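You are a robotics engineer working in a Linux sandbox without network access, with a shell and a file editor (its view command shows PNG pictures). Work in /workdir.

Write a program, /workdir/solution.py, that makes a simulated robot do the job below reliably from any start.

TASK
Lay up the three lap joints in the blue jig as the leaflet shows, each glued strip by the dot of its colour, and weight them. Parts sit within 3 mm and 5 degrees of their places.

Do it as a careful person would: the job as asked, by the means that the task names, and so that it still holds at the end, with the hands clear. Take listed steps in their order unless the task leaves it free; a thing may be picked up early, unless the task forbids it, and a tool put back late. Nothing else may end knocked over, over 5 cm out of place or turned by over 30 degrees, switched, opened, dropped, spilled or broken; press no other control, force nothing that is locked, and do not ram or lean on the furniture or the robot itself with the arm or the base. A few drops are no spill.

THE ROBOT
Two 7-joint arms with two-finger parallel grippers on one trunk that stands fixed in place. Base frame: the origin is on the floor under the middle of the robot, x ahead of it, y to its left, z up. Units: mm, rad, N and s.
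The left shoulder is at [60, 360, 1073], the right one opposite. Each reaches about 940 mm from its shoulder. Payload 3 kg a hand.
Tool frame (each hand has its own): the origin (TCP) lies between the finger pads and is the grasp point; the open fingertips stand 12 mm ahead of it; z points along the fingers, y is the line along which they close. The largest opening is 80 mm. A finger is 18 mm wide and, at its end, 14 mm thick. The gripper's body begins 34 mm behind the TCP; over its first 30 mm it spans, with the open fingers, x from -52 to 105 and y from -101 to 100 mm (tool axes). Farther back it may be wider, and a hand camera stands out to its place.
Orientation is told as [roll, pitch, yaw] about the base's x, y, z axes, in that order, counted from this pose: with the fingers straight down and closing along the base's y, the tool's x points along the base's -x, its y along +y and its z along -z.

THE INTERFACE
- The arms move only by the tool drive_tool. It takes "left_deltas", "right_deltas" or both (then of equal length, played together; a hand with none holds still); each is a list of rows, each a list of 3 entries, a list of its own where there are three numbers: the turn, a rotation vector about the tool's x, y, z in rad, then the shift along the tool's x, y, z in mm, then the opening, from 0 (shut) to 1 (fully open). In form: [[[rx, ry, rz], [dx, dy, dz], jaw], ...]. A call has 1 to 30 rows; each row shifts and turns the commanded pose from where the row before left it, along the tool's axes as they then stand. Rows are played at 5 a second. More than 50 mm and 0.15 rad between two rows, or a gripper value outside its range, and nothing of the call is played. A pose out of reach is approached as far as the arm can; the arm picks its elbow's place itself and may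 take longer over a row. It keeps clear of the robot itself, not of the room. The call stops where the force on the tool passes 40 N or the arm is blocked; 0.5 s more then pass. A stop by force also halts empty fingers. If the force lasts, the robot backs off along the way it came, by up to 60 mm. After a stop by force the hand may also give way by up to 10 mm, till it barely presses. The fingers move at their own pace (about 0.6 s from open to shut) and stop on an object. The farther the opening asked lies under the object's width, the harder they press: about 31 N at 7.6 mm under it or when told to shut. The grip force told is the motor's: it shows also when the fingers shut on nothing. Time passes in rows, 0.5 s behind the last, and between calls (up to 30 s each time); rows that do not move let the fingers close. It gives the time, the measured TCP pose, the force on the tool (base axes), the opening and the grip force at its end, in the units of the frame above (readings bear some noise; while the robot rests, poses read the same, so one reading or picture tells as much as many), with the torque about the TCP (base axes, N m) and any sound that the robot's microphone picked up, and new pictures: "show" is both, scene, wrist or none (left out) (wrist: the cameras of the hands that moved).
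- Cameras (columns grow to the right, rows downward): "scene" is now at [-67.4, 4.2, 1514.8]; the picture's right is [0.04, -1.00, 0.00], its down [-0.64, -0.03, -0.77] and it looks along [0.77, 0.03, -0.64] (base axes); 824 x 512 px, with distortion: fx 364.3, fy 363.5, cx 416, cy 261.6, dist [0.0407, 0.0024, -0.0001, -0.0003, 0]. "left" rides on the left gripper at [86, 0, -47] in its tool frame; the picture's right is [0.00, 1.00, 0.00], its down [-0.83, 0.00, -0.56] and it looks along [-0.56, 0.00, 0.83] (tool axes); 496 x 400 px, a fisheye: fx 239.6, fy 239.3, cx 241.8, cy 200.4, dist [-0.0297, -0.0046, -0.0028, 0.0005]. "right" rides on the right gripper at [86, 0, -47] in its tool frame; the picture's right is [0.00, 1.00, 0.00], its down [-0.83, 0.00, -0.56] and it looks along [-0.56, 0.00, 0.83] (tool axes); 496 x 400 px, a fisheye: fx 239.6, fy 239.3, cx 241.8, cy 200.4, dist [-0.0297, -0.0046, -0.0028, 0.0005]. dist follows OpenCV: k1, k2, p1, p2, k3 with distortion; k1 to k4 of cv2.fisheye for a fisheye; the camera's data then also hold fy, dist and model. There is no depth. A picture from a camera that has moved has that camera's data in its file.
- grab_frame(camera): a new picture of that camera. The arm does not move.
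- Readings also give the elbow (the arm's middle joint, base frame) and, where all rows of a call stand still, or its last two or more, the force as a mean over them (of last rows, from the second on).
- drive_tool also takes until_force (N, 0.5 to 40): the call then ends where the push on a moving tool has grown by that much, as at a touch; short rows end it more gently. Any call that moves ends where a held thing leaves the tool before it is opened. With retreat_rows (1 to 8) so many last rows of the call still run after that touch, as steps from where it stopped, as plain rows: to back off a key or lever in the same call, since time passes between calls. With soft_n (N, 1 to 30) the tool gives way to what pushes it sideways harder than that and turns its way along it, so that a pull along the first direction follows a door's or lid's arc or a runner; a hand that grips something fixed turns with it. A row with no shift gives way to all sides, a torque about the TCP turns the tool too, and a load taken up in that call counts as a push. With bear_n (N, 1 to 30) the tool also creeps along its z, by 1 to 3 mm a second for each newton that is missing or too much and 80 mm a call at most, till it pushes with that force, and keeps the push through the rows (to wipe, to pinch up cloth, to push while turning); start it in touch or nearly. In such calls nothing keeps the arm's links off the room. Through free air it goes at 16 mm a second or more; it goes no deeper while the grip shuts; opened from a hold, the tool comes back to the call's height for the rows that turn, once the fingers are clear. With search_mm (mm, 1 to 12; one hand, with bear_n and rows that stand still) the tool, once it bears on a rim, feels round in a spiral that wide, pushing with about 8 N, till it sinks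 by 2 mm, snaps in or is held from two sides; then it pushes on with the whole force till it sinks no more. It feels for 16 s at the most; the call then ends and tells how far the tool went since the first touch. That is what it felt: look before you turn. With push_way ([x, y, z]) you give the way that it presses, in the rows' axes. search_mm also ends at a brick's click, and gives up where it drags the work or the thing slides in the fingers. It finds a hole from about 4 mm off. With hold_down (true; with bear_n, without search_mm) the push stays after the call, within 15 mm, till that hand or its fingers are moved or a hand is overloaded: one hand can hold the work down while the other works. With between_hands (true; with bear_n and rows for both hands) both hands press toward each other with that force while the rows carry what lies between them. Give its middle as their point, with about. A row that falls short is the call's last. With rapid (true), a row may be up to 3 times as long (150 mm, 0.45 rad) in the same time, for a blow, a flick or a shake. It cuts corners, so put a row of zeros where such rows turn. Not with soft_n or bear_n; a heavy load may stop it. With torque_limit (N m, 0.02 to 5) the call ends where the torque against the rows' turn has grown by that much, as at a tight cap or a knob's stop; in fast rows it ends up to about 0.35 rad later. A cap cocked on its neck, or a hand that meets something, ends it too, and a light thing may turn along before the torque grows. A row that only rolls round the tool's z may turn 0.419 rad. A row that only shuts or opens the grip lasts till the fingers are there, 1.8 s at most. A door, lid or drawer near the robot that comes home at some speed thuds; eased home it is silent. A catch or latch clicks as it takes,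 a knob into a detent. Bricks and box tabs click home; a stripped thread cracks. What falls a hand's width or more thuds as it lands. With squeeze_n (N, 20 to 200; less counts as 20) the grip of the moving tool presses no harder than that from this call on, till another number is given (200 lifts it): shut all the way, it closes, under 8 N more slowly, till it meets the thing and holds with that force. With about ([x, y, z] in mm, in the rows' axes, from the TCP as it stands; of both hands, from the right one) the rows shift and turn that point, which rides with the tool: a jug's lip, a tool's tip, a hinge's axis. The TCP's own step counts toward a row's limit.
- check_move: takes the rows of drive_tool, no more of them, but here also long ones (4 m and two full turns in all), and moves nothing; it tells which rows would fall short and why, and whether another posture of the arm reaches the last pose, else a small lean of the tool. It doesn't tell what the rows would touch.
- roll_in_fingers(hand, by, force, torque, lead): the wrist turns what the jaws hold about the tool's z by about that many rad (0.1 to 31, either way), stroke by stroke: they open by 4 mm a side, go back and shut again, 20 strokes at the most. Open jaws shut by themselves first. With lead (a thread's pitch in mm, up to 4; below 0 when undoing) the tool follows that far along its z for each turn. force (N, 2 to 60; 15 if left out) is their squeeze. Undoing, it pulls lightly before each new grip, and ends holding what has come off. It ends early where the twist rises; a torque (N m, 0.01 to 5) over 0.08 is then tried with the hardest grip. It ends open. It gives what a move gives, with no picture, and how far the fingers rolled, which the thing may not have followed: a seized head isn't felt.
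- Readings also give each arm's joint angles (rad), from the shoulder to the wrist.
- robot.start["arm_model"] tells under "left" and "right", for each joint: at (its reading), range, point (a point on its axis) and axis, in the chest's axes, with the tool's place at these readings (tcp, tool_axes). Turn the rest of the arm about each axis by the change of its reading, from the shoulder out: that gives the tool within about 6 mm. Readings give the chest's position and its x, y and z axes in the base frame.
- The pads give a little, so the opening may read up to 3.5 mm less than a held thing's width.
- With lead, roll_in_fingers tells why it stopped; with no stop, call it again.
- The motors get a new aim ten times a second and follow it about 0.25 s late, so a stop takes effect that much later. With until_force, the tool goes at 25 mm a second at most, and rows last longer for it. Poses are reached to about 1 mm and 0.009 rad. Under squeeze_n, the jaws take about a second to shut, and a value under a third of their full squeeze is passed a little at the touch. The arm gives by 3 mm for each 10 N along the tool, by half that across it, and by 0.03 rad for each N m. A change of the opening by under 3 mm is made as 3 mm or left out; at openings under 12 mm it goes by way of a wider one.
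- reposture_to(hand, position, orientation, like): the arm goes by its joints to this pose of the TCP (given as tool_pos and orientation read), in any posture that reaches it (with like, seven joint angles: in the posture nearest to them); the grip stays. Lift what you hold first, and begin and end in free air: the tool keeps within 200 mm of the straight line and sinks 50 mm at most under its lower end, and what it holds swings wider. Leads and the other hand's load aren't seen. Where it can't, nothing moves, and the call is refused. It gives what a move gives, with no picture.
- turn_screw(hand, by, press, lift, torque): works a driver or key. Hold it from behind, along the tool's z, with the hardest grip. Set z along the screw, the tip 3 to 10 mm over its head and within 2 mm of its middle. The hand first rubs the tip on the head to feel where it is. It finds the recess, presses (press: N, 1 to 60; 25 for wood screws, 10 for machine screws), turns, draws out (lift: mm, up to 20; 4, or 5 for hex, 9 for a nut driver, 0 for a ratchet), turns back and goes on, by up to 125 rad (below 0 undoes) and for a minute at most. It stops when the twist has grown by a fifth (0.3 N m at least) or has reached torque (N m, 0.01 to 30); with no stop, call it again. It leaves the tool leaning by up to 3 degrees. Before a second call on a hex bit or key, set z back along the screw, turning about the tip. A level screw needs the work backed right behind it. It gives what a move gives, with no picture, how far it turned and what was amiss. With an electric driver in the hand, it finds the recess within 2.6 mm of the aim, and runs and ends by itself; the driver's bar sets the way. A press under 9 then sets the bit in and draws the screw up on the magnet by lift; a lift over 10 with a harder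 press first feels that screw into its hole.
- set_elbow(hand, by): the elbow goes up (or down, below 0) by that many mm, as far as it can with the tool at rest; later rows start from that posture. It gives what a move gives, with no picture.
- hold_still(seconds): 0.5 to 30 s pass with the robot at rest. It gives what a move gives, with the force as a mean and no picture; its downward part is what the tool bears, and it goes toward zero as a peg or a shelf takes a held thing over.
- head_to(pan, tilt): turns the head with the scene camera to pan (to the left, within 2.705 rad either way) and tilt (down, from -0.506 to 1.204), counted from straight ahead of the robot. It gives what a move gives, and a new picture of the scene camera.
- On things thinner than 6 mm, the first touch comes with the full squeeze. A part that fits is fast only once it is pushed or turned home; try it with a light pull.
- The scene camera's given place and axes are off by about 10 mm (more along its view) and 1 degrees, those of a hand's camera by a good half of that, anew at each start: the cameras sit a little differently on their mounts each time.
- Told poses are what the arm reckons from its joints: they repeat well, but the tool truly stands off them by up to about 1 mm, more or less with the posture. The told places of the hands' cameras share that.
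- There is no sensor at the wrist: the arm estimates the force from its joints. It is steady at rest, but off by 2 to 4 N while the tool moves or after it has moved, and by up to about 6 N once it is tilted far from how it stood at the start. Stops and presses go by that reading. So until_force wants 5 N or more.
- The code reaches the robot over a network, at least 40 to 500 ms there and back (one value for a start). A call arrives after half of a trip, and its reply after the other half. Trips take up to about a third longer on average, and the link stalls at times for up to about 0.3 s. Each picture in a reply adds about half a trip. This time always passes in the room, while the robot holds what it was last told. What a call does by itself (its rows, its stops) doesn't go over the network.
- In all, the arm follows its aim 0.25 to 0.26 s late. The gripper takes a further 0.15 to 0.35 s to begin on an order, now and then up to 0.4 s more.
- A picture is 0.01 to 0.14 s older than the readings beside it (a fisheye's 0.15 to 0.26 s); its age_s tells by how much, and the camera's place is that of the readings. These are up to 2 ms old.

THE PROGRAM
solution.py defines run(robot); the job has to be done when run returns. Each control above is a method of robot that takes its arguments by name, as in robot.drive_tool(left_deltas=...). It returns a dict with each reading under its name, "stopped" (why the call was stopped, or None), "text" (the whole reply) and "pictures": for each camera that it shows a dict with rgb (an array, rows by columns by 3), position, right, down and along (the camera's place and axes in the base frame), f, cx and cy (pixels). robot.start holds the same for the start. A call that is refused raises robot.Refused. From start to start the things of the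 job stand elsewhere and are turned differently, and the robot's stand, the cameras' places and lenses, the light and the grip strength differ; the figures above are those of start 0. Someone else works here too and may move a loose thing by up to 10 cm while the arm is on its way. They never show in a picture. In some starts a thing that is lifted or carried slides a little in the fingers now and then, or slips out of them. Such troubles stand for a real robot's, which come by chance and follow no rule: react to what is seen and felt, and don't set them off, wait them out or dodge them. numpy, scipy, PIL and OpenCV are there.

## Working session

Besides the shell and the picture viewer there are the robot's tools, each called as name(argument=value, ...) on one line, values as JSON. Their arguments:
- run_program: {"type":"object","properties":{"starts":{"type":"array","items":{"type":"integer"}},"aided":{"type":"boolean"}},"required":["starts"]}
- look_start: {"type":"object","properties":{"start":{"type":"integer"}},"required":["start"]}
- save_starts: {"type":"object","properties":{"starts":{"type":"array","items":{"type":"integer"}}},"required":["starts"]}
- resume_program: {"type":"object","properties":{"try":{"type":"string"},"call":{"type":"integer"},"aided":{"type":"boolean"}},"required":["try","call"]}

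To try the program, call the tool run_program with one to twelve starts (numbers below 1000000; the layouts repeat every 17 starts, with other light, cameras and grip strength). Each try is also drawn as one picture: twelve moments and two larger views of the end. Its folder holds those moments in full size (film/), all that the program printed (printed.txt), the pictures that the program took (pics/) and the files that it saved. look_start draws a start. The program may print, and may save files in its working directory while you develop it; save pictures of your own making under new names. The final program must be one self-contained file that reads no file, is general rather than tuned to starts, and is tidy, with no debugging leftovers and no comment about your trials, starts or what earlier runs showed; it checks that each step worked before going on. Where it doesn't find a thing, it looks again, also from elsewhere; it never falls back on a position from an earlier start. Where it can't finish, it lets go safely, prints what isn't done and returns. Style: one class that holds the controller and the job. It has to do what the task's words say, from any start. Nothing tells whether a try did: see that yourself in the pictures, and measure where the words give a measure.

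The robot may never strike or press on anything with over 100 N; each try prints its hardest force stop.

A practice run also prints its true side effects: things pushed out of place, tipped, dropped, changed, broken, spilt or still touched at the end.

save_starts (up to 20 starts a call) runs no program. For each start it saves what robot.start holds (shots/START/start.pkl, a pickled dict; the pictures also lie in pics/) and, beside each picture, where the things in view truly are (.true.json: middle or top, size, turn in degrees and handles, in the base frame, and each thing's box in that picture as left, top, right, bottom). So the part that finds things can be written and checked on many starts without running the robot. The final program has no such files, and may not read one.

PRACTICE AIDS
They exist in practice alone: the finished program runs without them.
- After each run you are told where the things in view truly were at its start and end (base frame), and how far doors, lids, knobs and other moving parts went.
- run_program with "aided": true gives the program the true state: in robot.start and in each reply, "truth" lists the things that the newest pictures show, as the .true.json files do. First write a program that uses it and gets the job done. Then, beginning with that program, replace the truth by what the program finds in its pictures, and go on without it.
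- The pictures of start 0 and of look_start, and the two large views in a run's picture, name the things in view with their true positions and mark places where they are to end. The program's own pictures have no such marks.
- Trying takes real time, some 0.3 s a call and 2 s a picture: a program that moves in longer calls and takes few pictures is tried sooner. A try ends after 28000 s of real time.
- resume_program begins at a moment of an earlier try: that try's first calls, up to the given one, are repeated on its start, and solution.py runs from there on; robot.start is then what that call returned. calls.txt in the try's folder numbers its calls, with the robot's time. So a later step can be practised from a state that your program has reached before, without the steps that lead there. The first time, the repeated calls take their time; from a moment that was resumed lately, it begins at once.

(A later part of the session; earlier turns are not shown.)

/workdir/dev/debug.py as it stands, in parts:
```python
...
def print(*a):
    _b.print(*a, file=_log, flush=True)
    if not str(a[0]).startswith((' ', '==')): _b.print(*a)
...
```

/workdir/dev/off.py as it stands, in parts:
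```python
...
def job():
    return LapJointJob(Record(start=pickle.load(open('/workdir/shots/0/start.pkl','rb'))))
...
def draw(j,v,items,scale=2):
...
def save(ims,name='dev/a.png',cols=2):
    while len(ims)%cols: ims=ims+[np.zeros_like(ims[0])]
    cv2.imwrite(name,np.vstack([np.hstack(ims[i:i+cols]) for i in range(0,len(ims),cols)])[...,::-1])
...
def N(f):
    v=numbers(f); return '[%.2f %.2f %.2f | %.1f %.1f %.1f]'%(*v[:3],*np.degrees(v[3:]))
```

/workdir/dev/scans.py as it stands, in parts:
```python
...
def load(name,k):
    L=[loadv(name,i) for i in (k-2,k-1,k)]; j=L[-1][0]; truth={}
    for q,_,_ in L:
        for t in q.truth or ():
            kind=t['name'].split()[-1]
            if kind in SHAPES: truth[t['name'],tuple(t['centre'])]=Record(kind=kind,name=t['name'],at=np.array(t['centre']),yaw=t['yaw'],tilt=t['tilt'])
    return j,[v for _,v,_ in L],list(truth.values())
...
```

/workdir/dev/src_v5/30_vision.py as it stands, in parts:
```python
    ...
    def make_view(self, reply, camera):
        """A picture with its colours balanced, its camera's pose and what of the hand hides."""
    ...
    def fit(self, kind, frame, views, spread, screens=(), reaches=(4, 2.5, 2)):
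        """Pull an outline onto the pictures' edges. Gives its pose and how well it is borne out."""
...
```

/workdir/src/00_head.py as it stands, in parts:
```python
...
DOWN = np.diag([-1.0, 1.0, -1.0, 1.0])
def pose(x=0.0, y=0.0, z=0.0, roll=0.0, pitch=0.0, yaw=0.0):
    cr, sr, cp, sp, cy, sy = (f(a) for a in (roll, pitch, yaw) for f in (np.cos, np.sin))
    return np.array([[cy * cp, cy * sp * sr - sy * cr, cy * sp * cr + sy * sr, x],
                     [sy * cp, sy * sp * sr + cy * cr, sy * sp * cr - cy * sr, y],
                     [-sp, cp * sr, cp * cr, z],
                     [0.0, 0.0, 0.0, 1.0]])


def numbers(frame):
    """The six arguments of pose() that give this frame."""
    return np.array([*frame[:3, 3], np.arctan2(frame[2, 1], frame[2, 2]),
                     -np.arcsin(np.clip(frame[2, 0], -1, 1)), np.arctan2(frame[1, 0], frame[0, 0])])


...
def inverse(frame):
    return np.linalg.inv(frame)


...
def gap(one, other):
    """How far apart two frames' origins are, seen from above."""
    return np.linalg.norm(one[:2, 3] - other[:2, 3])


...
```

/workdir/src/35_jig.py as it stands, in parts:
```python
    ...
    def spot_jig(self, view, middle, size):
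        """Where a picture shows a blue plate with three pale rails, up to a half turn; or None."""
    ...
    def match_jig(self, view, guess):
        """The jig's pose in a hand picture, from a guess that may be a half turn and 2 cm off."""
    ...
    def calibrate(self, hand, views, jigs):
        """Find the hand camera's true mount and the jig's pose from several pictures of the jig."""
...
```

run_program(starts=[112,113,114,115,116,117,118,119,120,121,122,123])

```text
start 112: the program ran to its end; ended at 699 s after 350 calls; force stops 0; side effects: none; picture: runs/027_start112/film.png
truly, at the start (base frame, mm): bonding jig middle [760.0, 50.0, 864.0], turned -90.0 degrees; glued aluminium strip middle [820.0, 298.0, 847.0], turned -94.0 degrees; spacer disc middle [746.0, -182.0, 847.0], turned -69.0 degrees; plain aluminium strip middle [828.0, 417.0, 847.0], turned -94.0 degrees; plunger weight middle [808.0, -158.0, 873.0], turned -69.0 degrees; glued copper strip middle [713.0, 426.0, 847.0], turned -94.0 degrees; spacer disc middle [766.0, -233.0, 847.0], turned -69.0 degrees; plain copper strip middle [762.0, 302.0, 847.0], turned -94.0 degrees; plunger weight middle [827.0, -210.0, 873.0], turned -69.0 degrees; glued laminate strip middle [771.0, 422.0, 847.0], turned -94.0 degrees; spacer disc middle [785.0, -285.0, 847.0], turned -69.0 degrees; plain laminate strip middle [704.0, 306.0, 847.0], turned -94.0 degrees; plunger weight middle [847.0, -261.0, 873.0], turned -69.0 degrees; guide bar middle [710.0, -255.0, 851.0], turned -69.0 degrees; parts board middle [762.0, -235.0, 853.0], turned -69.0 degrees; parts board middle [760.0, 362.0, 838.0], turned -94.0 degrees
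truly, at the end (base frame, mm): bonding jig middle [760.0, 50.0, 864.0], turned -90.0 degrees; glued aluminium strip middle [710.0, 94.0, 855.0], turned -90.0 degrees; spacer disc middle [810.0, -31.0, 855.0], turned 62.0 degrees; plain aluminium strip middle [710.0, 7.0, 858.0], turned -90.0 degrees; plunger weight middle [810.0, 49.0, 892.0], turned -128.0 degrees; glued copper strip middle [760.0, 94.0, 855.0], turned -90.0 degrees; plain copper strip middle [760.0, 6.0, 858.0], turned -90.0 degrees; plunger weight middle [760.0, 50.0, 892.0], turned -89.0 degrees; glued laminate strip middle [810.0, 94.0, 855.0], turned -90.0 degrees; plain laminate strip middle [810.0, 7.0, 858.0], turned -90.0 degrees; plunger weight middle [710.0, 49.0, 892.0], turned -65.0 degrees; guide bar middle [760.0, 49.0, 885.0], turned 0.0 degrees; small dumbbell middle [725.0, -549.0, 875.0], turned -90.0 degrees; small dumbbell middle [725.0, -603.0, 875.0], turned -90.0 degrees; small dumbbell middle [725.0, -657.0, 875.0], turned -90.0 degrees
truly, parts that move: second island drawer slides from 0 (shut) to 360 (open) mm: 0 at the start, 0 to 0 on the way, 0 at the end
The three lap joints are laid up and weighted.

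start 113: the program ran to its end; ended at 624 s after 292 calls; force stops 0; side effects: none; picture: runs/027_start113/film.png
truly, at the start (base frame, mm): bonding jig middle [710.0, 50.0, 864.0], turned -90.0 degrees; glued aluminium strip middle [745.0, 301.0, 847.0], turned -98.0 degrees; spacer disc middle [693.0, -168.0, 847.0], turned -85.0 degrees; plain aluminium strip middle [762.0, 420.0, 847.0], turned -98.0 degrees; plunger weight middle [759.0, -163.0, 873.0], turned -85.0 degrees; glued copper strip middle [647.0, 436.0, 847.0], turned -98.0 degrees; spacer disc middle [697.0, -223.0, 847.0], turned -85.0 degrees; plain copper strip middle [687.0, 309.0, 847.0], turned -98.0 degrees; plunger weight middle [763.0, -218.0, 873.0], turned -85.0 degrees; glued laminate strip middle [704.0, 428.0, 847.0], turned -98.0 degrees; spacer disc middle [702.0, -278.0, 847.0], turned -85.0 degrees; plain laminate strip middle [630.0, 317.0, 847.0], turned -98.0 degrees; plunger weight middle [768.0, -272.0, 873.0], turned -85.0 degrees; guide bar middle [638.0, -228.0, 851.0], turned -85.0 degrees; parts board middle [693.0, -223.0, 853.0], turned -85.0 degrees; parts board middle [690.0, 370.0, 838.0], turned -98.0 degrees
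truly, at the end (base frame, mm): bonding jig middle [710.0, 50.0, 864.0], turned -90.0 degrees; glued aluminium strip middle [660.0, 94.0, 855.0], turned -90.0 degrees; plain aluminium strip middle [660.0, 7.0, 858.0], turned -90.0 degrees; plunger weight middle [760.0, 49.0, 892.0], turned -91.0 degrees; glued copper strip middle [710.0, 94.0, 855.0], turned -90.0 degrees; plain copper strip middle [710.0, 7.0, 858.0], turned -91.0 degrees; plunger weight middle [660.0, 49.0, 892.0], turned -97.0 degrees; glued laminate strip middle [760.0, 94.0, 855.0], turned -90.0 degrees; spacer disc middle [760.0, -32.0, 855.0], turned -44.0 degrees; plain laminate strip middle [761.0, 7.0, 858.0], turned -90.0 degrees; plunger weight middle [709.0, 49.0, 892.0], turned -98.0 degrees; guide bar middle [710.0, 50.0, 885.0], turned -180.0 degrees; small dumbbell middle [675.0, -549.0, 875.0], turned -90.0 degrees; small dumbbell middle [675.0, -603.0, 875.0], turned -90.0 degrees; small dumbbell middle [675.0, -657.0, 875.0], turned -90.0 degrees; parts board middle [690.0, 370.0, 838.0], turned -98.0 degrees
truly, parts that move: second island drawer slides from 0 (shut) to 360 (open) mm: 0 at the start, 0 to 0 on the way, 0 at the end
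The three lap joints are laid up and weighted.

start 114: the program ran to its end; ended at 582 s after 289 calls; force stops 0; side effects: none; picture: runs/027_start114/film.png
truly, at the start (base frame, mm): bonding jig middle [760.0, 0.0, 864.0], turned -90.0 degrees; glued aluminium strip middle [841.0, 219.0, 847.0], turned -88.0 degrees; spacer disc middle [750.0, -253.0, 847.0], turned -92.0 degrees; plain aluminium strip middle [837.0, 338.0, 847.0], turned -88.0 degrees; plunger weight middle [816.0, -255.0, 873.0], turned -92.0 degrees; glued copper strip middle [721.0, 335.0, 847.0], turned -88.0 degrees; spacer disc middle [748.0, -308.0, 847.0], turned -92.0 degrees; plain copper strip middle [783.0, 217.0, 847.0], turned -88.0 degrees; plunger weight middle [814.0, -310.0, 873.0], turned -92.0 degrees; glued laminate strip middle [779.0, 337.0, 847.0], turned -88.0 degrees; spacer disc middle [747.0, -363.0, 847.0], turned -92.0 degrees; plain laminate strip middle [725.0, 215.0, 847.0], turned -88.0 degrees; plunger weight middle [813.0, -365.0, 873.0], turned -92.0 degrees; guide bar middle [688.0, -306.0, 851.0], turned -92.0 degrees; parts board middle [744.0, -308.0, 853.0], turned -92.0 degrees; parts board middle [775.0, 277.0, 838.0], turned -88.0 degrees
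truly, at the end (base frame, mm): bonding jig middle [760.0, 0.0, 864.0], turned -90.0 degrees; glued aluminium strip middle [710.0, 44.0, 855.0], turned -90.0 degrees; plain aluminium strip middle [710.0, -43.0, 858.0], turned -90.0 degrees; plunger weight middle [760.0, 1.0, 892.0], turned -98.0 degrees; glued copper strip middle [760.0, 44.0, 855.0], turned -90.0 degrees; plain copper strip middle [760.0, -43.0, 858.0], turned -90.0 degrees; plunger weight middle [710.0, 0.0, 892.0], turned -98.0 degrees; glued laminate strip middle [810.0, 44.0, 855.0], turned -90.0 degrees; spacer disc middle [810.0, -81.0, 855.0], turned -44.0 degrees; plain laminate strip middle [810.0, -44.0, 858.0], turned -90.0 degrees; plunger weight middle [810.0, 0.0, 892.0], turned -110.0 degrees; guide bar middle [760.0, 0.0, 885.0], turned -180.0 degrees; small dumbbell middle [725.0, -599.0, 875.0], turned -90.0 degrees; small dumbbell middle [725.0, -653.0, 875.0], turned -90.0 degrees
truly, parts that move: second island drawer slides from 0 (shut) to 360 (open) mm: 0 at the start, 0 to 0 on the way, 0 at the end
The three lap joints are laid up and weighted.

start 115: the program ran to its end; ended at 73 s after 28 calls; force stops 0; side effects: none; picture: runs/027_start115/film.png
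truly, at the start (base frame, mm): bonding jig middle [760.0, 0.0, 864.0], turned -90.0 degrees; glued aluminium strip middle [829.0, 232.0, 847.0], turned -88.0 degrees; spacer disc middle [800.0, -236.0, 847.0], turned -95.0 degrees; plain aluminium strip middle [825.0, 352.0, 847.0], turned -88.0 degrees; plunger weight middle [866.0, -242.0, 873.0], turned -95.0 degrees; glued copper strip middle [709.0, 349.0, 847.0], turned -88.0 degrees; spacer disc middle [795.0, -290.0, 847.0], turned -95.0 degrees; plain copper strip middle [771.0, 230.0, 847.0], turned -88.0 degrees; plunger weight middle [860.0, -296.0, 873.0], turned -95.0 degrees; glued laminate strip middle [767.0, 350.0, 847.0], turned -88.0 degrees; spacer disc middle [790.0, -345.0, 847.0], turned -95.0 degrees; plain laminate strip middle [713.0, 229.0, 847.0], turned -88.0 degrees; plunger weight middle [855.0, -351.0, 873.0], turned -95.0 degrees; guide bar middle [735.0, -285.0, 851.0], turned -95.0 degrees; parts board middle [763.0, 290.0, 838.0], turned -88.0 degrees; leaflet middle [1002.0, 111.0, 963.0], turned -82.0 degrees
truly, at the end (base frame, mm): bonding jig middle [760.0, 0.0, 864.0], turned -90.0 degrees; glued aluminium strip middle [829.0, 232.0, 847.0], turned -88.0 degrees; spacer disc middle [800.0, -236.0, 847.0], turned -95.0 degrees; plain aluminium strip middle [825.0, 352.0, 847.0], turned -88.0 degrees; plunger weight middle [866.0, -242.0, 873.0], turned -95.0 degrees; glued copper strip middle [709.0, 349.0, 847.0], turned -88.0 degrees; spacer disc middle [795.0, -290.0, 847.0], turned -95.0 degrees; plain copper strip middle [771.0, 230.0, 847.0], turned -88.0 degrees; plunger weight middle [860.0, -296.0, 873.0], turned -95.0 degrees; glued laminate strip middle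 [767.0, 350.0, 847.0], turned -88.0 degrees; spacer disc middle [790.0, -345.0, 847.0], turned -95.0 degrees; plain laminate strip middle [713.0, 229.0, 847.0], turned -88.0 degrees; plunger weight middle [855.0, -351.0, 873.0], turned -95.0 degrees; guide bar middle [735.0, -285.0, 851.0], turned -95.0 degrees; small dumbbell middle [725.0, -599.0, 875.0], turned -90.0 degrees; small dumbbell middle [725.0, -653.0, 875.0], turned -90.0 degrees
truly, parts that move: second island drawer slides from 0 (shut) to 360 (open) mm: 0 at the start, 0 to 0 on the way, 0 at the end
Stopped: the jig could not be measured.
Not done: everything

start 116: the program ran to its end; ended at 620 s after 289 calls; force stops 0; side effects: none; picture: runs/027_start116/film.png
truly, at the start (base frame, mm): bonding jig middle [710.0, -50.0, 864.0], turned -90.0 degrees; glued aluminium strip middle [741.0, 151.0, 847.0], turned -92.0 degrees; spacer disc middle [721.0, -267.0, 847.0], turned -87.0 degrees; plain aluminium strip middle [746.0, 271.0, 847.0], turned -92.0 degrees; plunger weight middle [787.0, -263.0, 873.0], turned -87.0 degrees; glued copper strip middle [630.0, 276.0, 847.0], turned -92.0 degrees; spacer disc middle [724.0, -322.0, 847.0], turned -87.0 degrees; plain copper strip middle [683.0, 154.0, 847.0], turned -92.0 degrees; plunger weight middle [790.0, -318.0, 873.0], turned -87.0 degrees; glued laminate strip middle [688.0, 273.0, 847.0], turned -92.0 degrees; spacer disc middle [728.0, -377.0, 847.0], turned -87.0 degrees; plain laminate strip middle [625.0, 156.0, 847.0], turned -92.0 degrees; plunger weight middle [793.0, -373.0, 873.0], turned -87.0 degrees; guide bar middle [664.0, -325.0, 851.0], turned -87.0 degrees; parts board middle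 [680.0, 214.0, 838.0], turned -92.0 degrees; parts board middle [720.0, -322.0, 853.0], turned -87.0 degrees
truly, at the end (base frame, mm): bonding jig middle [710.0, -50.0, 864.0], turned -90.0 degrees; glued aluminium strip middle [660.0, -6.0, 855.0], turned -90.0 degrees; plain aluminium strip middle [660.0, -94.0, 858.0], turned -90.0 degrees; plunger weight middle [659.0, -51.0, 892.0], turned -99.0 degrees; glued copper strip middle [710.0, -6.0, 855.0], turned -90.0 degrees; plain copper strip middle [710.0, -94.0, 858.0], turned -90.0 degrees; plunger weight middle [760.0, -51.0, 892.0], turned -68.0 degrees; glued laminate strip middle [760.0, -7.0, 855.0], turned -90.0 degrees; plain laminate strip middle [760.0, -94.0, 858.0], turned -90.0 degrees; plunger weight middle [709.0, -51.0, 892.0], turned -86.0 degrees; guide bar middle [709.0, -50.0, 885.0], turned -180.0 degrees; small dumbbell middle [675.0, -649.0, 875.0], turned -90.0 degrees; small dumbbell middle [675.0, -703.0, 875.0], turned -90.0 degrees; ageing tube middle [754.0, -649.0, 888.0], turned -90.0 degrees
truly, parts that move: second island drawer slides from 0 (shut) to 360 (open) mm: 0 at the start, 0 to 0 on the way, 0 at the end
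The three lap joints are laid up and weighted.

start 117: the program ran to its end; ended at 547 s after 286 calls; force stops 0; side effects: none; picture: runs/027_start117/film.png
truly, at the start (base frame, mm): bonding jig middle [710.0, -100.0, 864.0], turned -90.0 degrees; glued aluminium strip middle [746.0, 105.0, 847.0], turned -94.0 degrees; spacer disc middle [708.0, -344.0, 847.0], turned -72.0 degrees; plain aluminium strip middle [753.0, 225.0, 847.0], turned -94.0 degrees; plunger weight middle [771.0, -324.0, 873.0], turned -72.0 degrees; glued copper strip middle [638.0, 232.0, 847.0], turned -94.0 degrees; spacer disc middle [724.0, -397.0, 847.0], turned -72.0 degrees; plain copper strip middle [688.0, 109.0, 847.0], turned -94.0 degrees; plunger weight middle [787.0, -377.0, 873.0], turned -72.0 degrees; glued laminate strip middle [695.0, 228.0, 847.0], turned -94.0 degrees; spacer disc middle [741.0, -449.0, 847.0], turned -72.0 degrees; plain laminate strip middle [630.0, 112.0, 847.0], turned -94.0 degrees; plunger weight middle [804.0, -429.0, 873.0], turned -72.0 degrees; guide bar middle [667.0, -415.0, 851.0], turned -72.0 degrees; parts board middle [686.0, 169.0, 838.0], turned -94.0 degrees; small dumbbell middle [675.0, -699.0, 875.0], turned -90.0 degrees
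truly, at the end (base frame, mm): bonding jig middle [710.0, -100.0, 864.0], turned -90.0 degrees; glued aluminium strip middle [660.0, -56.0, 855.0], turned -90.0 degrees; plain aluminium strip middle [660.0, -144.0, 858.0], turned -90.0 degrees; plunger weight middle [709.0, -101.0, 892.0], turned -91.0 degrees; glued copper strip middle [710.0, -56.0, 855.0], turned -90.0 degrees; plain copper strip middle [710.0, -144.0, 858.0], turned -90.0 degrees; plunger weight middle [660.0, -101.0, 892.0], turned -67.0 degrees; glued laminate strip middle [760.0, -56.0, 855.0], turned -90.0 degrees; spacer disc middle [760.0, -181.0, 855.0], turned -43.0 degrees; plain laminate strip middle [760.0, -144.0, 858.0], turned -90.0 degrees; plunger weight middle [759.0, -101.0, 892.0], turned -67.0 degrees; guide bar middle [710.0, -101.0, 885.0], turned 0.0 degrees; small dumbbell middle [675.0, -699.0, 875.0], turned -90.0 degrees; parts board middle [720.0, -398.0, 853.0], turned -72.0 degrees; small dumbbell middle [675.0, -753.0, 875.0], turned -90.0 degrees
truly, parts that move: second island drawer slides from 0 (shut) to 360 (open) mm: 0 at the start, 0 to 0 on the way, 0 at the end
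The three lap joints are laid up and weighted.

start 118: the program ran to its end; ended at 569 s after 285 calls; force stops 0; side effects: none; picture: runs/027_start118/film.png
truly, at the start (base frame, mm): bonding jig middle [760.0, 0.0, 864.0], turned -90.0 degrees; glued aluminium strip middle [796.0, 226.0, 847.0], turned -87.0 degrees; spacer disc middle [765.0, -215.0, 847.0], turned -87.0 degrees; plain aluminium strip middle [788.0, 346.0, 847.0], turned -87.0 degrees; plunger weight middle [831.0, -211.0, 873.0], turned -87.0 degrees; glued copper strip middle [673.0, 339.0, 847.0], turned -87.0 degrees; spacer disc middle [768.0, -270.0, 847.0], turned -87.0 degrees; plain copper strip middle [738.0, 223.0, 847.0], turned -87.0 degrees; plunger weight middle [834.0, -266.0, 873.0], turned -87.0 degrees; glued laminate strip middle [731.0, 342.0, 847.0], turned -87.0 degrees; spacer disc middle [772.0, -324.0, 847.0], turned -87.0 degrees; plain laminate strip middle [680.0, 219.0, 847.0], turned -87.0 degrees; plunger weight middle [837.0, -320.0, 873.0], turned -87.0 degrees; guide bar middle [708.0, -273.0, 851.0], turned -87.0 degrees; parts board middle [728.0, 282.0, 838.0], turned -87.0 degrees; parts board middle [764.0, -270.0, 853.0], turned -87.0 degrees
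truly, at the end (base frame, mm): bonding jig middle [760.0, 0.0, 864.0], turned -90.0 degrees; glued aluminium strip middle [710.0, 44.0, 855.0], turned -90.0 degrees; plain aluminium strip middle [710.0, -43.0, 858.0], turned -90.0 degrees; plunger weight middle [711.0, 1.0, 892.0], turned -95.0 degrees; glued copper strip middle [760.0, 44.0, 855.0], turned -90.0 degrees; plain copper strip middle [760.0, -44.0, 858.0], turned -89.0 degrees; plunger weight middle [761.0, 1.0, 892.0], turned -93.0 degrees; glued laminate strip middle [810.0, 44.0, 855.0], turned -90.0 degrees; plain laminate strip middle [810.0, -44.0, 858.0], turned -90.0 degrees; plunger weight middle [811.0, 1.0, 892.0], turned -98.0 degrees; guide bar middle [760.0, 1.0, 885.0], turned 180.0 degrees; small dumbbell middle [725.0, -599.0, 875.0], turned -90.0 degrees; small dumbbell middle [725.0, -653.0, 875.0], turned -90.0 degrees; small dumbbell middle [725.0, -707.0, 875.0], turned -90.0 degrees
truly, parts that move: second island drawer slides from 0 (shut) to 360 (open) mm: 0 at the start, 0 to 0 on the way, 0 at the end
The three lap joints are laid up and weighted.

start 119: the program ran to its end; ended at 578 s after 290 calls; force stops 0; side effects: none; picture: runs/027_start119/film.png
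truly, at the start (base frame, mm): bonding jig middle [710.0, 50.0, 864.0], turned -90.0 degrees; glued aluminium strip middle [789.0, 281.0, 847.0], turned -88.0 degrees; spacer disc middle [723.0, -200.0, 847.0], turned -98.0 degrees; plain aluminium strip middle [786.0, 401.0, 847.0], turned -88.0 degrees; plunger weight middle [789.0, -209.0, 873.0], turned -98.0 degrees; glued copper strip middle [670.0, 397.0, 847.0], turned -88.0 degrees; spacer disc middle [716.0, -254.0, 847.0], turned -98.0 degrees; plain copper strip middle [731.0, 279.0, 847.0], turned -88.0 degrees; plunger weight middle [781.0, -263.0, 873.0], turned -98.0 degrees; glued laminate strip middle [728.0, 399.0, 847.0], turned -88.0 degrees; spacer disc middle [708.0, -309.0, 847.0], turned -98.0 degrees; plain laminate strip middle [673.0, 277.0, 847.0], turned -88.0 degrees; plunger weight middle [773.0, -318.0, 873.0], turned -98.0 degrees; guide bar middle [656.0, -246.0, 851.0], turned -98.0 degrees; parts board middle [723.0, 339.0, 838.0], turned -88.0 degrees; parts board middle [712.0, -254.0, 853.0], turned -98.0 degrees
truly, at the end (base frame, mm): bonding jig middle [710.0, 50.0, 864.0], turned -90.0 degrees; glued aluminium strip middle [660.0, 94.0, 855.0], turned -90.0 degrees; plain aluminium strip middle [660.0, 7.0, 858.0], turned -90.0 degrees; plunger weight middle [660.0, 49.0, 892.0], turned -109.0 degrees; glued copper strip middle [710.0, 94.0, 855.0], turned -90.0 degrees; plain copper strip middle [710.0, 7.0, 858.0], turned -90.0 degrees; plunger weight middle [709.0, 49.0, 892.0], turned -104.0 degrees; glued laminate strip middle [760.0, 94.0, 855.0], turned -90.0 degrees; plain laminate strip middle [761.0, 6.0, 858.0], turned -90.0 degrees; plunger weight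 middle [758.0, 49.0, 892.0], turned -99.0 degrees; guide bar middle [710.0, 50.0, 885.0], turned 180.0 degrees; small dumbbell middle [675.0, -549.0, 875.0], turned -90.0 degrees; small dumbbell middle [675.0, -603.0, 875.0], turned -90.0 degrees; small dumbbell middle [675.0, -657.0, 875.0], turned -90.0 degrees; ageing tube middle [754.0, -549.0, 888.0], turned -90.0 degrees; ageing tube middle [754.0, -603.0, 888.0], turned -90.0 degrees
truly, parts that move: second island drawer slides from 0 (shut) to 360 (open) mm: 0 at the start, 0 to 0 on the way, 0 at the end
The three lap joints are laid up and weighted.

start 120: the program ran to its end; ended at 539 s after 304 calls; force stops 0; side effects: none; picture: runs/027_start120/film.png
truly, at the start (base frame, mm): bonding jig middle [710.0, 0.0, 864.0], turned -90.0 degrees; glued aluminium strip middle [771.0, 260.0, 847.0], turned -82.0 degrees; spacer disc middle [737.0, -214.0, 847.0], turned -91.0 degrees; plain aluminium strip middle [754.0, 379.0, 847.0], turned -82.0 degrees; plunger weight middle [803.0, -215.0, 873.0], turned -91.0 degrees; glued copper strip middle [640.0, 363.0, 847.0], turned -82.0 degrees; spacer disc middle [736.0, -269.0, 847.0], turned -91.0 degrees; plain copper strip middle [714.0, 252.0, 847.0], turned -82.0 degrees; plunger weight middle [802.0, -270.0, 873.0], turned -91.0 degrees; glued laminate strip middle [697.0, 371.0, 847.0], turned -82.0 degrees; spacer disc middle [735.0, -324.0, 847.0], turned -91.0 degrees; plain laminate strip middle [656.0, 244.0, 847.0], turned -82.0 degrees; plunger weight middle [801.0, -325.0, 873.0], turned -91.0 degrees; guide bar middle [676.0, -268.0, 851.0], turned -91.0 degrees; parts board middle [699.0, 311.0, 838.0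], turned -82.0 degrees; parts board middle [732.0, -269.0, 853.0], turned -91.0 degrees
truly, at the end (base frame, mm): bonding jig middle [710.0, 0.0, 864.0], turned -90.0 degrees; glued aluminium strip middle [661.0, 44.0, 855.0], turned -90.0 degrees; plain aluminium strip middle [660.0, -43.0, 858.0], turned -90.0 degrees; plunger weight middle [760.0, -1.0, 892.0], turned -73.0 degrees; glued copper strip middle [710.0, 44.0, 855.0], turned -89.0 degrees; plain copper strip middle [711.0, -44.0, 858.0], turned -90.0 degrees; plunger weight middle [710.0, -1.0, 892.0], turned -103.0 degrees; glued laminate strip middle [760.0, 43.0, 855.0], turned -90.0 degrees; spacer disc middle [760.0, -82.0, 855.0], turned -43.0 degrees; plain laminate strip middle [760.0, -43.0, 858.0], turned -90.0 degrees; plunger weight middle [659.0, -1.0, 892.0], turned -106.0 degrees; guide bar middle [710.0, 0.0, 885.0], turned -180.0 degrees; small dumbbell middle [675.0, -599.0, 875.0], turned -90.0 degrees; small dumbbell middle [675.0, -653.0, 875.0], turned -90.0 degrees; small dumbbell middle [675.0, -707.0, 875.0], turned -90.0 degrees; ageing tube middle [754.0, -599.0, 888.0], turned -90.0 degrees
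truly, parts that move: second island drawer slides from 0 (shut) to 360 (open) mm: 0 at the start, 0 to 0 on the way, 0 at the end
The three lap joints are laid up and weighted.

start 121: the program ran to its end; ended at 636 s after 317 calls; force stops 0; side effects: none; picture: runs/027_start121/film.png
truly, at the start (base frame, mm): bonding jig middle [704.0, -164.0, 864.0], turned -172.0 degrees; glued aluminium strip middle [763.0, 86.0, 847.0], turned -92.0 degrees; spacer disc middle [699.0, -373.0, 847.0], turned -83.0 degrees; plain aluminium strip middle [766.0, 206.0, 847.0], turned -92.0 degrees; plunger weight middle [765.0, -364.0, 873.0], turned -83.0 degrees; glued copper strip middle [651.0, 209.0, 847.0], turned -92.0 degrees; spacer disc middle [706.0, -427.0, 847.0], turned -83.0 degrees; plain copper strip middle [705.0, 88.0, 847.0], turned -92.0 degrees; plunger weight middle [772.0, -419.0, 873.0], turned -83.0 degrees; glued laminate strip middle [709.0, 207.0, 847.0], turned -92.0 degrees; spacer disc middle [713.0, -482.0, 847.0], turned -83.0 degrees; plain laminate strip middle [647.0, 89.0, 847.0], turned -92.0 degrees; plunger weight middle [779.0, -474.0, 873.0], turned -83.0 degrees; guide bar middle [647.0, -435.0, 851.0], turned -83.0 degrees; parts board middle [702.0, -428.0, 853.0], turned -83.0 degrees
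truly, at the end (base frame, mm): bonding jig middle [704.0, -164.0, 864.0], turned -173.0 degrees; glued aluminium strip middle [741.0, -109.0, 855.0], turned -172.0 degrees; spacer disc middle [623.0, -174.0, 855.0], turned -39.0 degrees; plain aluminium strip middle [654.0, -121.0, 858.0], turned -173.0 degrees; plunger weight middle [698.0, -115.0, 892.0], turned -58.0 degrees; glued copper strip middle [747.0, -159.0, 855.0], turned -173.0 degrees; plain copper strip middle [660.0, -169.0, 858.0], turned -173.0 degrees; plunger weight middle [704.0, -165.0, 892.0], turned -70.0 degrees; glued laminate strip middle [754.0, -208.0, 855.0], turned -172.0 degrees; spacer disc middle [630.0, -225.0, 855.0], turned -118.0 degrees; plain laminate strip middle [667.0, -219.0, 858.0], turned -172.0 degrees; plunger weight middle [710.0, -215.0, 892.0], turned -75.0 degrees; guide bar middle [704.0, -165.0, 885.0], turned 97.0 degrees; parts board middle [702.0, -428.0, 853.0], turned -83.0 degrees; small dumbbell middle [675.0, -749.0, 875.0], turned -90.0 degrees
truly, parts that move: second island drawer slides from 0 (shut) to 360 (open) mm: 0 at the start, 0 to 0 on the way, 0 at the end
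The three lap joints are laid up and weighted.

start 122: the program ran to its end; ended at 613 s after 302 calls; force stops 0; side effects: none; picture: runs/027_start122/film.png
truly, at the start (base frame, mm): bonding jig middle [710.0, -150.0, 864.0], turned -90.0 degrees; glued aluminium strip middle [764.0, 78.0, 847.0], turned -94.0 degrees; spacer disc middle [739.0, -409.0, 847.0], turned -102.0 degrees; plain aluminium strip middle [772.0, 198.0, 847.0], turned -94.0 degrees; plunger weight middle [804.0, -423.0, 873.0], turned -102.0 degrees; glued copper strip middle [656.0, 205.0, 847.0], turned -94.0 degrees; spacer disc middle [727.0, -463.0, 847.0], turned -102.0 degrees; plain copper strip middle [706.0, 82.0, 847.0], turned -94.0 degrees; plunger weight middle [792.0, -477.0, 873.0], turned -102.0 degrees; glued laminate strip middle [714.0, 202.0, 847.0], turned -94.0 degrees; spacer disc middle [716.0, -517.0, 847.0], turned -102.0 degrees; plain laminate strip middle [648.0, 86.0, 847.0], turned -94.0 degrees; plunger weight middle [780.0, -531.0, 873.0], turned -102.0 degrees; guide bar middle [669.0, -450.0, 851.0], turned -102.0 degrees; parts board middle [704.0, 142.0, 838.0], turned -94.0 degrees; parts board middle [724.0, -462.0, 853.0], turned -102.0 degrees
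truly, at the end (base frame, mm): bonding jig middle [710.0, -150.0, 864.0], turned -90.0 degrees; glued aluminium strip middle [660.0, -106.0, 855.0], turned -90.0 degrees; plain aluminium strip middle [660.0, -193.0, 858.0], turned -90.0 degrees; plunger weight middle [709.0, -151.0, 892.0], turned -102.0 degrees; glued copper strip middle [710.0, -106.0, 855.0], turned -90.0 degrees; plain copper strip middle [710.0, -194.0, 858.0], turned -90.0 degrees; plunger weight middle [659.0, -151.0, 892.0], turned -97.0 degrees; glued laminate strip middle [760.0, -107.0, 855.0], turned -90.0 degrees; plain laminate strip middle [760.0, -194.0, 858.0], turned -90.0 degrees; plunger weight middle [759.0, -151.0, 892.0], turned -72.0 degrees; guide bar middle [710.0, -151.0, 885.0], turned -180.0 degrees; parts board middle [724.0, -462.0, 853.0], turned -102.0 degrees; small dumbbell middle [675.0, -749.0, 875.0], turned -90.0 degrees
truly, parts that move: second island drawer slides from 0 (shut) to 360 (open) mm: 0 at the start, 0 to 0 on the way, 0 at the end
The three lap joints are laid up and weighted.

start 123: the program ran to its end; ended at 666 s after 294 calls; force stops 0; side effects: none; picture: runs/027_start123/film.png
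truly, at the start (base frame, mm): bonding jig middle [760.0, -100.0, 864.0], turned -90.0 degrees; glued aluminium strip middle [786.0, 119.0, 847.0], turned -88.0 degrees; spacer disc middle [765.0, -310.0, 847.0], turned -90.0 degrees; plain aluminium strip middle [782.0, 239.0, 847.0], turned -88.0 degrees; plunger weight middle [831.0, -310.0, 873.0], turned -90.0 degrees; glued copper strip middle [667.0, 235.0, 847.0], turned -88.0 degrees; spacer disc middle [764.0, -365.0, 847.0], turned -90.0 degrees; plain copper strip middle [728.0, 117.0, 847.0], turned -88.0 degrees; plunger weight middle [830.0, -365.0, 873.0], turned -90.0 degrees; glued laminate strip middle [724.0, 237.0, 847.0], turned -88.0 degrees; spacer disc middle [764.0, -420.0, 847.0], turned -90.0 degrees; plain laminate strip middle [670.0, 115.0, 847.0], turned -88.0 degrees; plunger weight middle [830.0, -420.0, 873.0], turned -90.0 degrees; guide bar middle [704.0, -365.0, 851.0], turned -90.0 degrees; parts board middle [720.0, 177.0, 838.0], turned -88.0 degrees; parts board middle [760.0, -365.0, 853.0], turned -90.0 degrees
truly, at the end (base frame, mm): bonding jig middle [760.0, -100.0, 864.0], turned -90.0 degrees; glued aluminium strip middle [710.0, -56.0, 855.0], turned -90.0 degrees; plain aluminium strip middle [710.0, -143.0, 858.0], turned -90.0 degrees; plunger weight middle [709.0, -100.0, 892.0], turned -96.0 degrees; glued copper strip middle [760.0, -56.0, 855.0], turned -90.0 degrees; plain copper strip middle [760.0, -144.0, 858.0], turned -90.0 degrees; plunger weight middle [759.0, -101.0, 892.0], turned -91.0 degrees; glued laminate strip middle [810.0, -56.0, 855.0], turned -90.0 degrees; spacer disc middle [810.0, -182.0, 855.0], turned -43.0 degrees; plain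 laminate strip middle [810.0, -144.0, 858.0], turned -90.0 degrees; plunger weight middle [810.0, -100.0, 892.0], turned -96.0 degrees; guide bar middle [759.0, -100.0, 885.0], turned -180.0 degrees; small dumbbell middle [725.0, -699.0, 875.0], turned -90.0 degrees
truly, parts that move: second island drawer slides from 0 (shut) to 360 (open) mm: 0 at the start, 0 to 0 on the way, 0 at the end
The three lap joints are laid up and weighted.
```

```bash
cd /workdir; cp solution.py dev/final_v1.py; ls runs/027_start115 runs/027_start115/pics | head -60; cut -c1-150 runs/027_start115/calls.txt | head -40
```

```text
runs/027_start115:
calls.txt
film
film.png
pics
printed.txt
solution.py

runs/027_start115/pics:
000_left.json
000_left.png
000_right.json
000_right.png
000_scene.json
000_scene.png
004_scene.json
004_scene.png
006_right.json
006_right.png
009_right.json
009_right.png
013_right.json
013_right.png
016_right.json
016_right.png
018_right.json
018_right.png
021_right.json
021_right.png
025_right.json
025_right.png
027_right.json
027_right.png
030_right.json
030_right.png
033_right.json
033_right.png
036_right.json
036_right.png
038_right.json
038_right.png
1 2.8 s drive_tool
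2 5.2 s drive_tool
3 6.4 s head_to
4 10.6 s drive_tool
5 11.5 s drive_tool
6 15.7 s drive_tool
7 16.5 s drive_tool
8 21.8 s drive_tool
9 22.6 s drive_tool
10 27.1 s drive_tool
11 28.0 s drive_tool
12 31.4 s drive_tool
13 32.3 s drive_tool
14 36.6 s drive_tool
15 37.4 s drive_tool
16 42.7 s drive_tool
17 43.6 s drive_tool
18 47.6 s drive_tool
19 48.5 s drive_tool
20 51.9 s drive_tool
21 52.8 s drive_tool
22 57.0 s drive_tool
23 57.9 s drive_tool
24 63.1 s drive_tool
25 64.0 s drive_tool
26 68.0 s drive_tool
27 68.8 s drive_tool
28 73.1 s drive_tool
```

View /workdir/runs/027_start115/film.png

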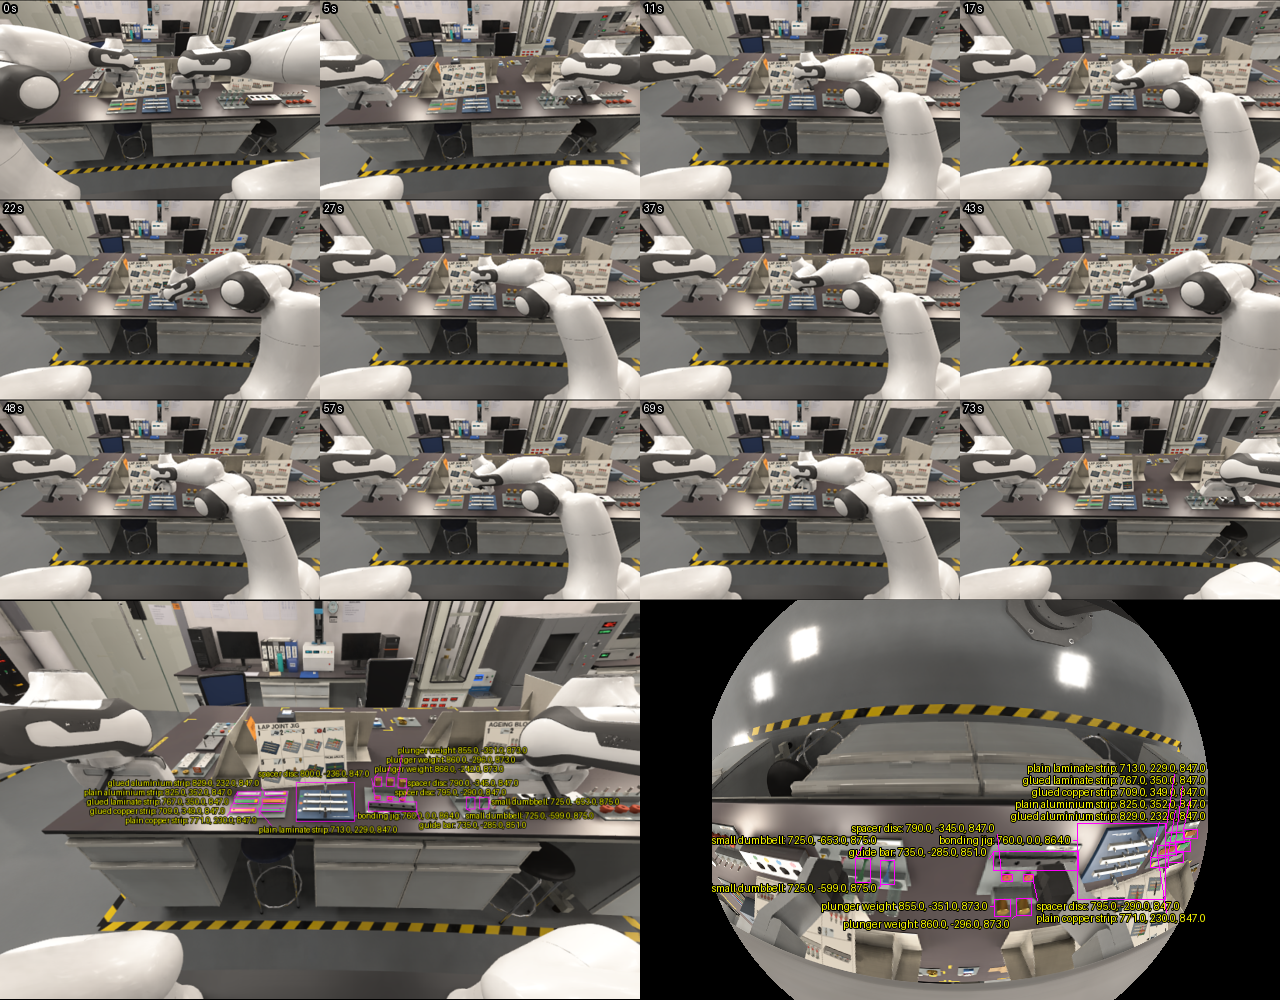

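```bash
cd /workdir; cat runs/027_start115/pics/006_right.json; echo; cat dev/off.py; python - <<'E'
import cv2,glob,numpy as np
fs=sorted(glob.glob('/workdir/runs/027_start115/pics/0*_right.png'))[1:5]
im=[cv2.imread(f) for f in fs]
cv2.imwrite('/workdir/dev/a.png',np.vstack([np.hstack(im[:2]),np.hstack(im[2:])]))
E
```

```text
{"position": [639.0, -61.0, 1045.6], "right": [-0.458, 0.889, 0.0019], "down": [0.7364, 0.3782, 0.5609], "along": [0.4979, 0.2583, -0.8279], "f": 239.6, "cx": 241.8, "cy": 200.4, "fy": 239.3, "dist": [-0.0297, -0.0046, -0.0028, 0.0005], "model": "fisheye", "age_s": 0.196}
import sys,pickle,time,glob; sys.path.insert(0,'/workdir/dev')
exec(''.join(open(f).read() for f in sorted(glob.glob('/workdir/src/[0-8]*.py'))))
from lay import layout
np.set_printoptions(precision=2,suppress=True,linewidth=170)
def job():
    return LapJointJob(Record(start=pickle.load(open('/workdir/shots/0/start.pkl','rb'))))
def reply(l):
    h=l['hand']; r={'pictures':{h:l['pic']}}
    if h!='scene': r.update({h+'_tool_pos':l['pos'],h+'_orientation':l['ori'],h+'_width':l['w']})
    return r
def draw(j,v,items,scale=2):
    im=cv2.resize(np.clip(v.image,0,255).astype(np.uint8),None,fx=scale,fy=scale,interpolation=cv2.INTER_CUBIC)
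    for it in items:
        kind,fr=it[:2]; scr=it[2] if len(it)>2 else ()
        f=j.edges(v,kind,fr,2,scr)
        at=j.project(v,apply(fr,f.own))
        for p,g in zip(at,f.good&(np.abs(f.offset)<1.3)):
            cv2.circle(im,(int((p[0]+.5)*scale),int((p[1]+.5)*scale)),1,(0,255,0) if g else (255,0,255),-1)
    return im
def save(ims,name='dev/a.png',cols=2):
    while len(ims)%cols: ims=ims+[np.zeros_like(ims[0])]
    cv2.imwrite(name,np.vstack([np.hstack(ims[i:i+cols]) for i in range(0,len(ims),cols)])[...,::-1])
def loadv(run,k):
    d=pickle.load(open(f'/workdir/runs/{run}/v{k:03d}.pkl','rb')); j=job(); vars(j).update(pickle.loads(d['state']))
    j.boards=[f for f in j.fixtures if f[0][2,3]<j.bench+9]; j.racks=[f for f in j.fixtures if f[0][2,3]>j.bench+40]
    v=Record(**d['view']); v.slopes={}; j.truth=d.get('truth'); v.image=np.asarray(v.lens['rgb'],np.float32)*d['gain'][v.camera]
    return j,v,d['marks']
def N(f):
    v=numbers(f); return '[%.2f %.2f %.2f | %.1f %.1f %.1f]'%(*v[:3],*np.degrees(v[3:]))
```

View /workdir/dev/a.png

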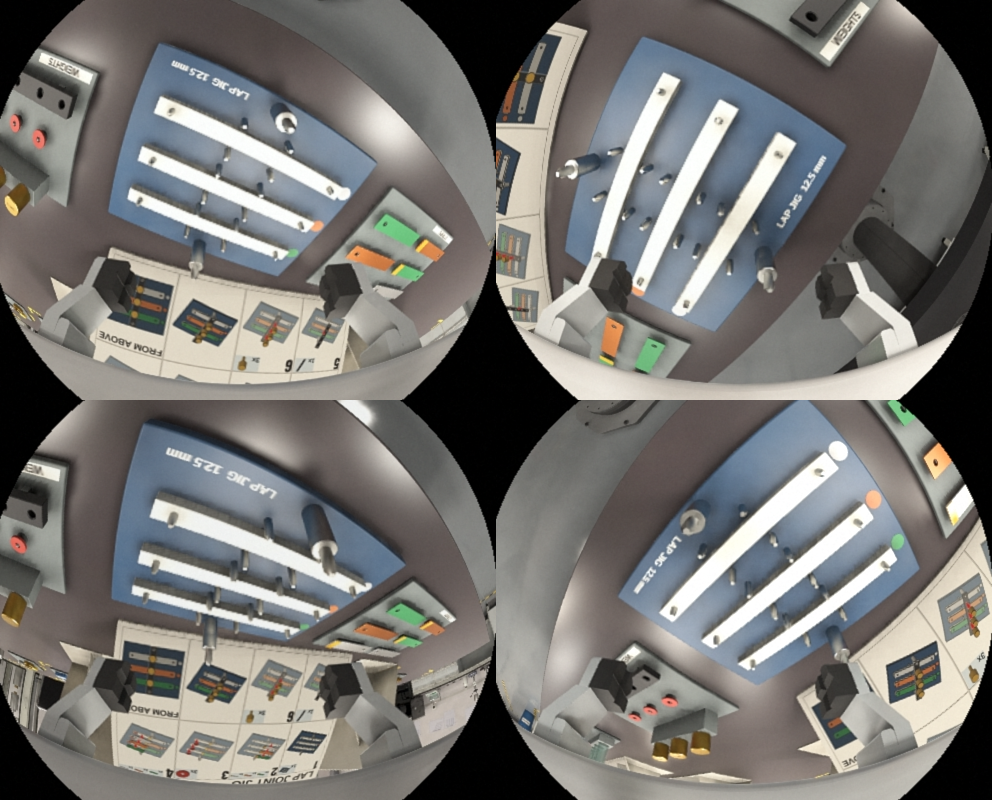

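```bash
cd /workdir; cat > dev/t30.py <<'E'
from off import *
import json
from PIL import Image
CAM=np.eye(4); a=np.arcsin(0.56); a=np.radians(34)
CAM[:3,:3]=np.stack([[0,1,0],[-np.cos(a),0,-np.sin(a)],[-np.sin(a),0,np.cos(a)]],1); CAM[:3,3]=(86,0,-47)
def pic(j,f,w=80):
    p=json.load(open(f[:-4]+'.json')); p['rgb']=np.array(Image.open(f).convert('RGB')); h=f[:-4].split('_')[-1]
    r={'pictures':{h:p}}
    if h!='scene':
        T=np.eye(4); T[:3,:3]=Rotation.from_matrix(np.stack([p[k] for k in('right','down','along')],1)).as_matrix(); T[:3,3]=p['position']
        v=numbers(T@inverse(CAM)@DOWN); r.update({h+'_tool_pos':v[:3],h+'_orientation':v[3:],h+'_width':w})
    return j.make_view(r,h)
if __name__=='__main__':
    j=job(); d='/workdir/runs/027_start115/pics/'
    guess=j.spot_jig(pic(j,d+'004_scene.png'),(700,0),1400); print(N(guess))
    fs=sorted(glob.glob(d+'0*_right.png'))[1:]; ims=[]
    for k in range(3):
        views,jigs=[],[]
        for f in fs[4*k:4*k+4]:
            v=pic(j,f); sp=j.spot_jig(v,guess[:2,3],640); fit=j.match_jig(v,guess if sp is None else sp)
            print(f[-14:],sp is not None and N(sp),N(fit.pose),'%.2f'%fit.support)
            if k==0: ims.append(draw(j,v,[('jig',fit.pose)],1))
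            if fit.support>0.8: views.append(v); jigs.append(fit.pose); guess=pose(*fit.pose[:2,3],guess[2,3],yaw=numbers(fit.pose)[5])
        print([round(gap(q,guess),1) for q in jigs])
        if len(views)>=2:
            jig,res=j.calibrate('right',views,jigs); print('cal',N(jig),res,N(j.mount['right']))
    save(ims,'/workdir/dev/a.png')
E
cd dev; python t30.py; cd ..; for s in 112 113 114 115 116 117; do python -c "
import json;d=json.load(open('runs/027_start$s/pics/000_right.json'));print(d['f'],d['cx'],d['cy'],d['dist'])"; done; grep -h "calibrated" runs/01[79]*/log.txt runs/02[2-6]*/log.txt | sed 's/.*res //' | sort -n | awk '{print $1}' | uniq -c
```

```text
[735.00 -10.00 854.00 | 0.0 0.0 90.0]
/006_right.png [748.00 -15.00 854.00 | 0.0 0.0 90.0] [752.12 -13.14 852.30 | -0.3 -0.3 -90.7] 0.94
/009_right.png [774.12 -12.14 854.00 | 0.0 0.0 90.0] [773.02 -8.18 856.31 | 0.2 -0.4 -90.6] 0.83
/013_right.png [744.02 -13.18 854.00 | 0.0 0.0 90.0] [753.64 -12.16 847.48 | -0.5 -0.0 -90.6] 0.90
/016_right.png [745.64 6.84 854.00 | 0.0 0.0 90.0] [746.80 3.70 852.78 | -0.2 0.2 -90.7] 0.97
[np.float64(17.7), np.float64(28.8), np.float64(17.3), np.float64(0.0)]
cal [760.43 -0.58 853.15 | 0.0 -0.0 -90.0] 0.16159888147407553 [6.08 9.28 6.58 | -0.5 0.3 -0.5]
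/018_right.png [756.80 -1.30 854.00 | 0.0 0.0 90.0] [760.31 -0.49 852.60 | 0.2 -0.1 -90.0] 0.97
/021_right.png [761.31 -2.49 854.00 | 0.0 0.0 90.0] [760.47 -0.81 853.25 | -0.0 -0.1 -90.1] 0.90
/025_right.png [755.47 -2.81 854.00 | 0.0 0.0 90.0] [760.49 -0.52 853.25 | 0.1 -0.1 -90.1] 0.91
/027_right.png [758.49 0.48 854.00 | 0.0 0.0 90.0] [760.13 -0.55 853.43 | 0.1 -0.1 -90.1] 0.97
[np.float64(0.2), np.float64(0.4), np.float64(0.4), np.float64(0.0)]
cal [760.27 -0.63 854.07 | 0.0 -0.0 -90.0] 0.1546844853502716 [6.08 9.81 5.85 | -0.5 0.3 -0.6]
/030_right.png [758.13 -2.55 854.00 | 0.0 0.0 90.0] [760.34 -0.68 854.01 | 0.2 -0.1 -90.0] 0.97
/033_right.png [758.34 -2.68 854.00 | 0.0 0.0 90.0] [760.13 -0.17 854.35 | -0.1 -0.1 -90.1] 0.87
/036_right.png [755.13 -5.17 854.00 | 0.0 0.0 90.0] [760.22 -0.60 854.05 | 0.1 -0.1 -90.1] 0.92
/038_right.png [758.22 0.40 854.00 | 0.0 0.0 90.0] [759.87 -0.71 854.24 | 0.1 -0.1 -90.0] 0.96
[np.float64(0.5), np.float64(0.6), np.float64(0.4), np.float64(0.0)]
cal [760.04 -0.50 853.91 | 0.0 -0.0 -90.1] 0.13221782260900022 [6.13 9.74 5.99 | -0.4 0.4 -0.5]
239.6 241.8 200.4 [-0.0297, -0.0046, -0.0028, 0.0005]
239.6 241.8 200.4 [-0.0297, -0.0046, -0.0028, 0.0005]
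239.6 241.8 200.4 [-0.0297, -0.0046, -0.0028, 0.0005]
239.6 241.8 200.4 [-0.0297, -0.0046, -0.0028, 0.0005]
239.6 241.8 200.4 [-0.0297, -0.0046, -0.0028, 0.0005]
239.6 241.8 200.4 [-0.0297, -0.0046, -0.0028, 0.0005]
      2 0.11
      3 0.12
      4 0.13
     10 0.14
      5 0.15
      9 0.16
      4 0.17
      7 0.18
      2 0.19
      1 0.21
      2 0.22
      1 0.23
      1 0.24
      1 0.25
      1 0.32
      1 0.54
```

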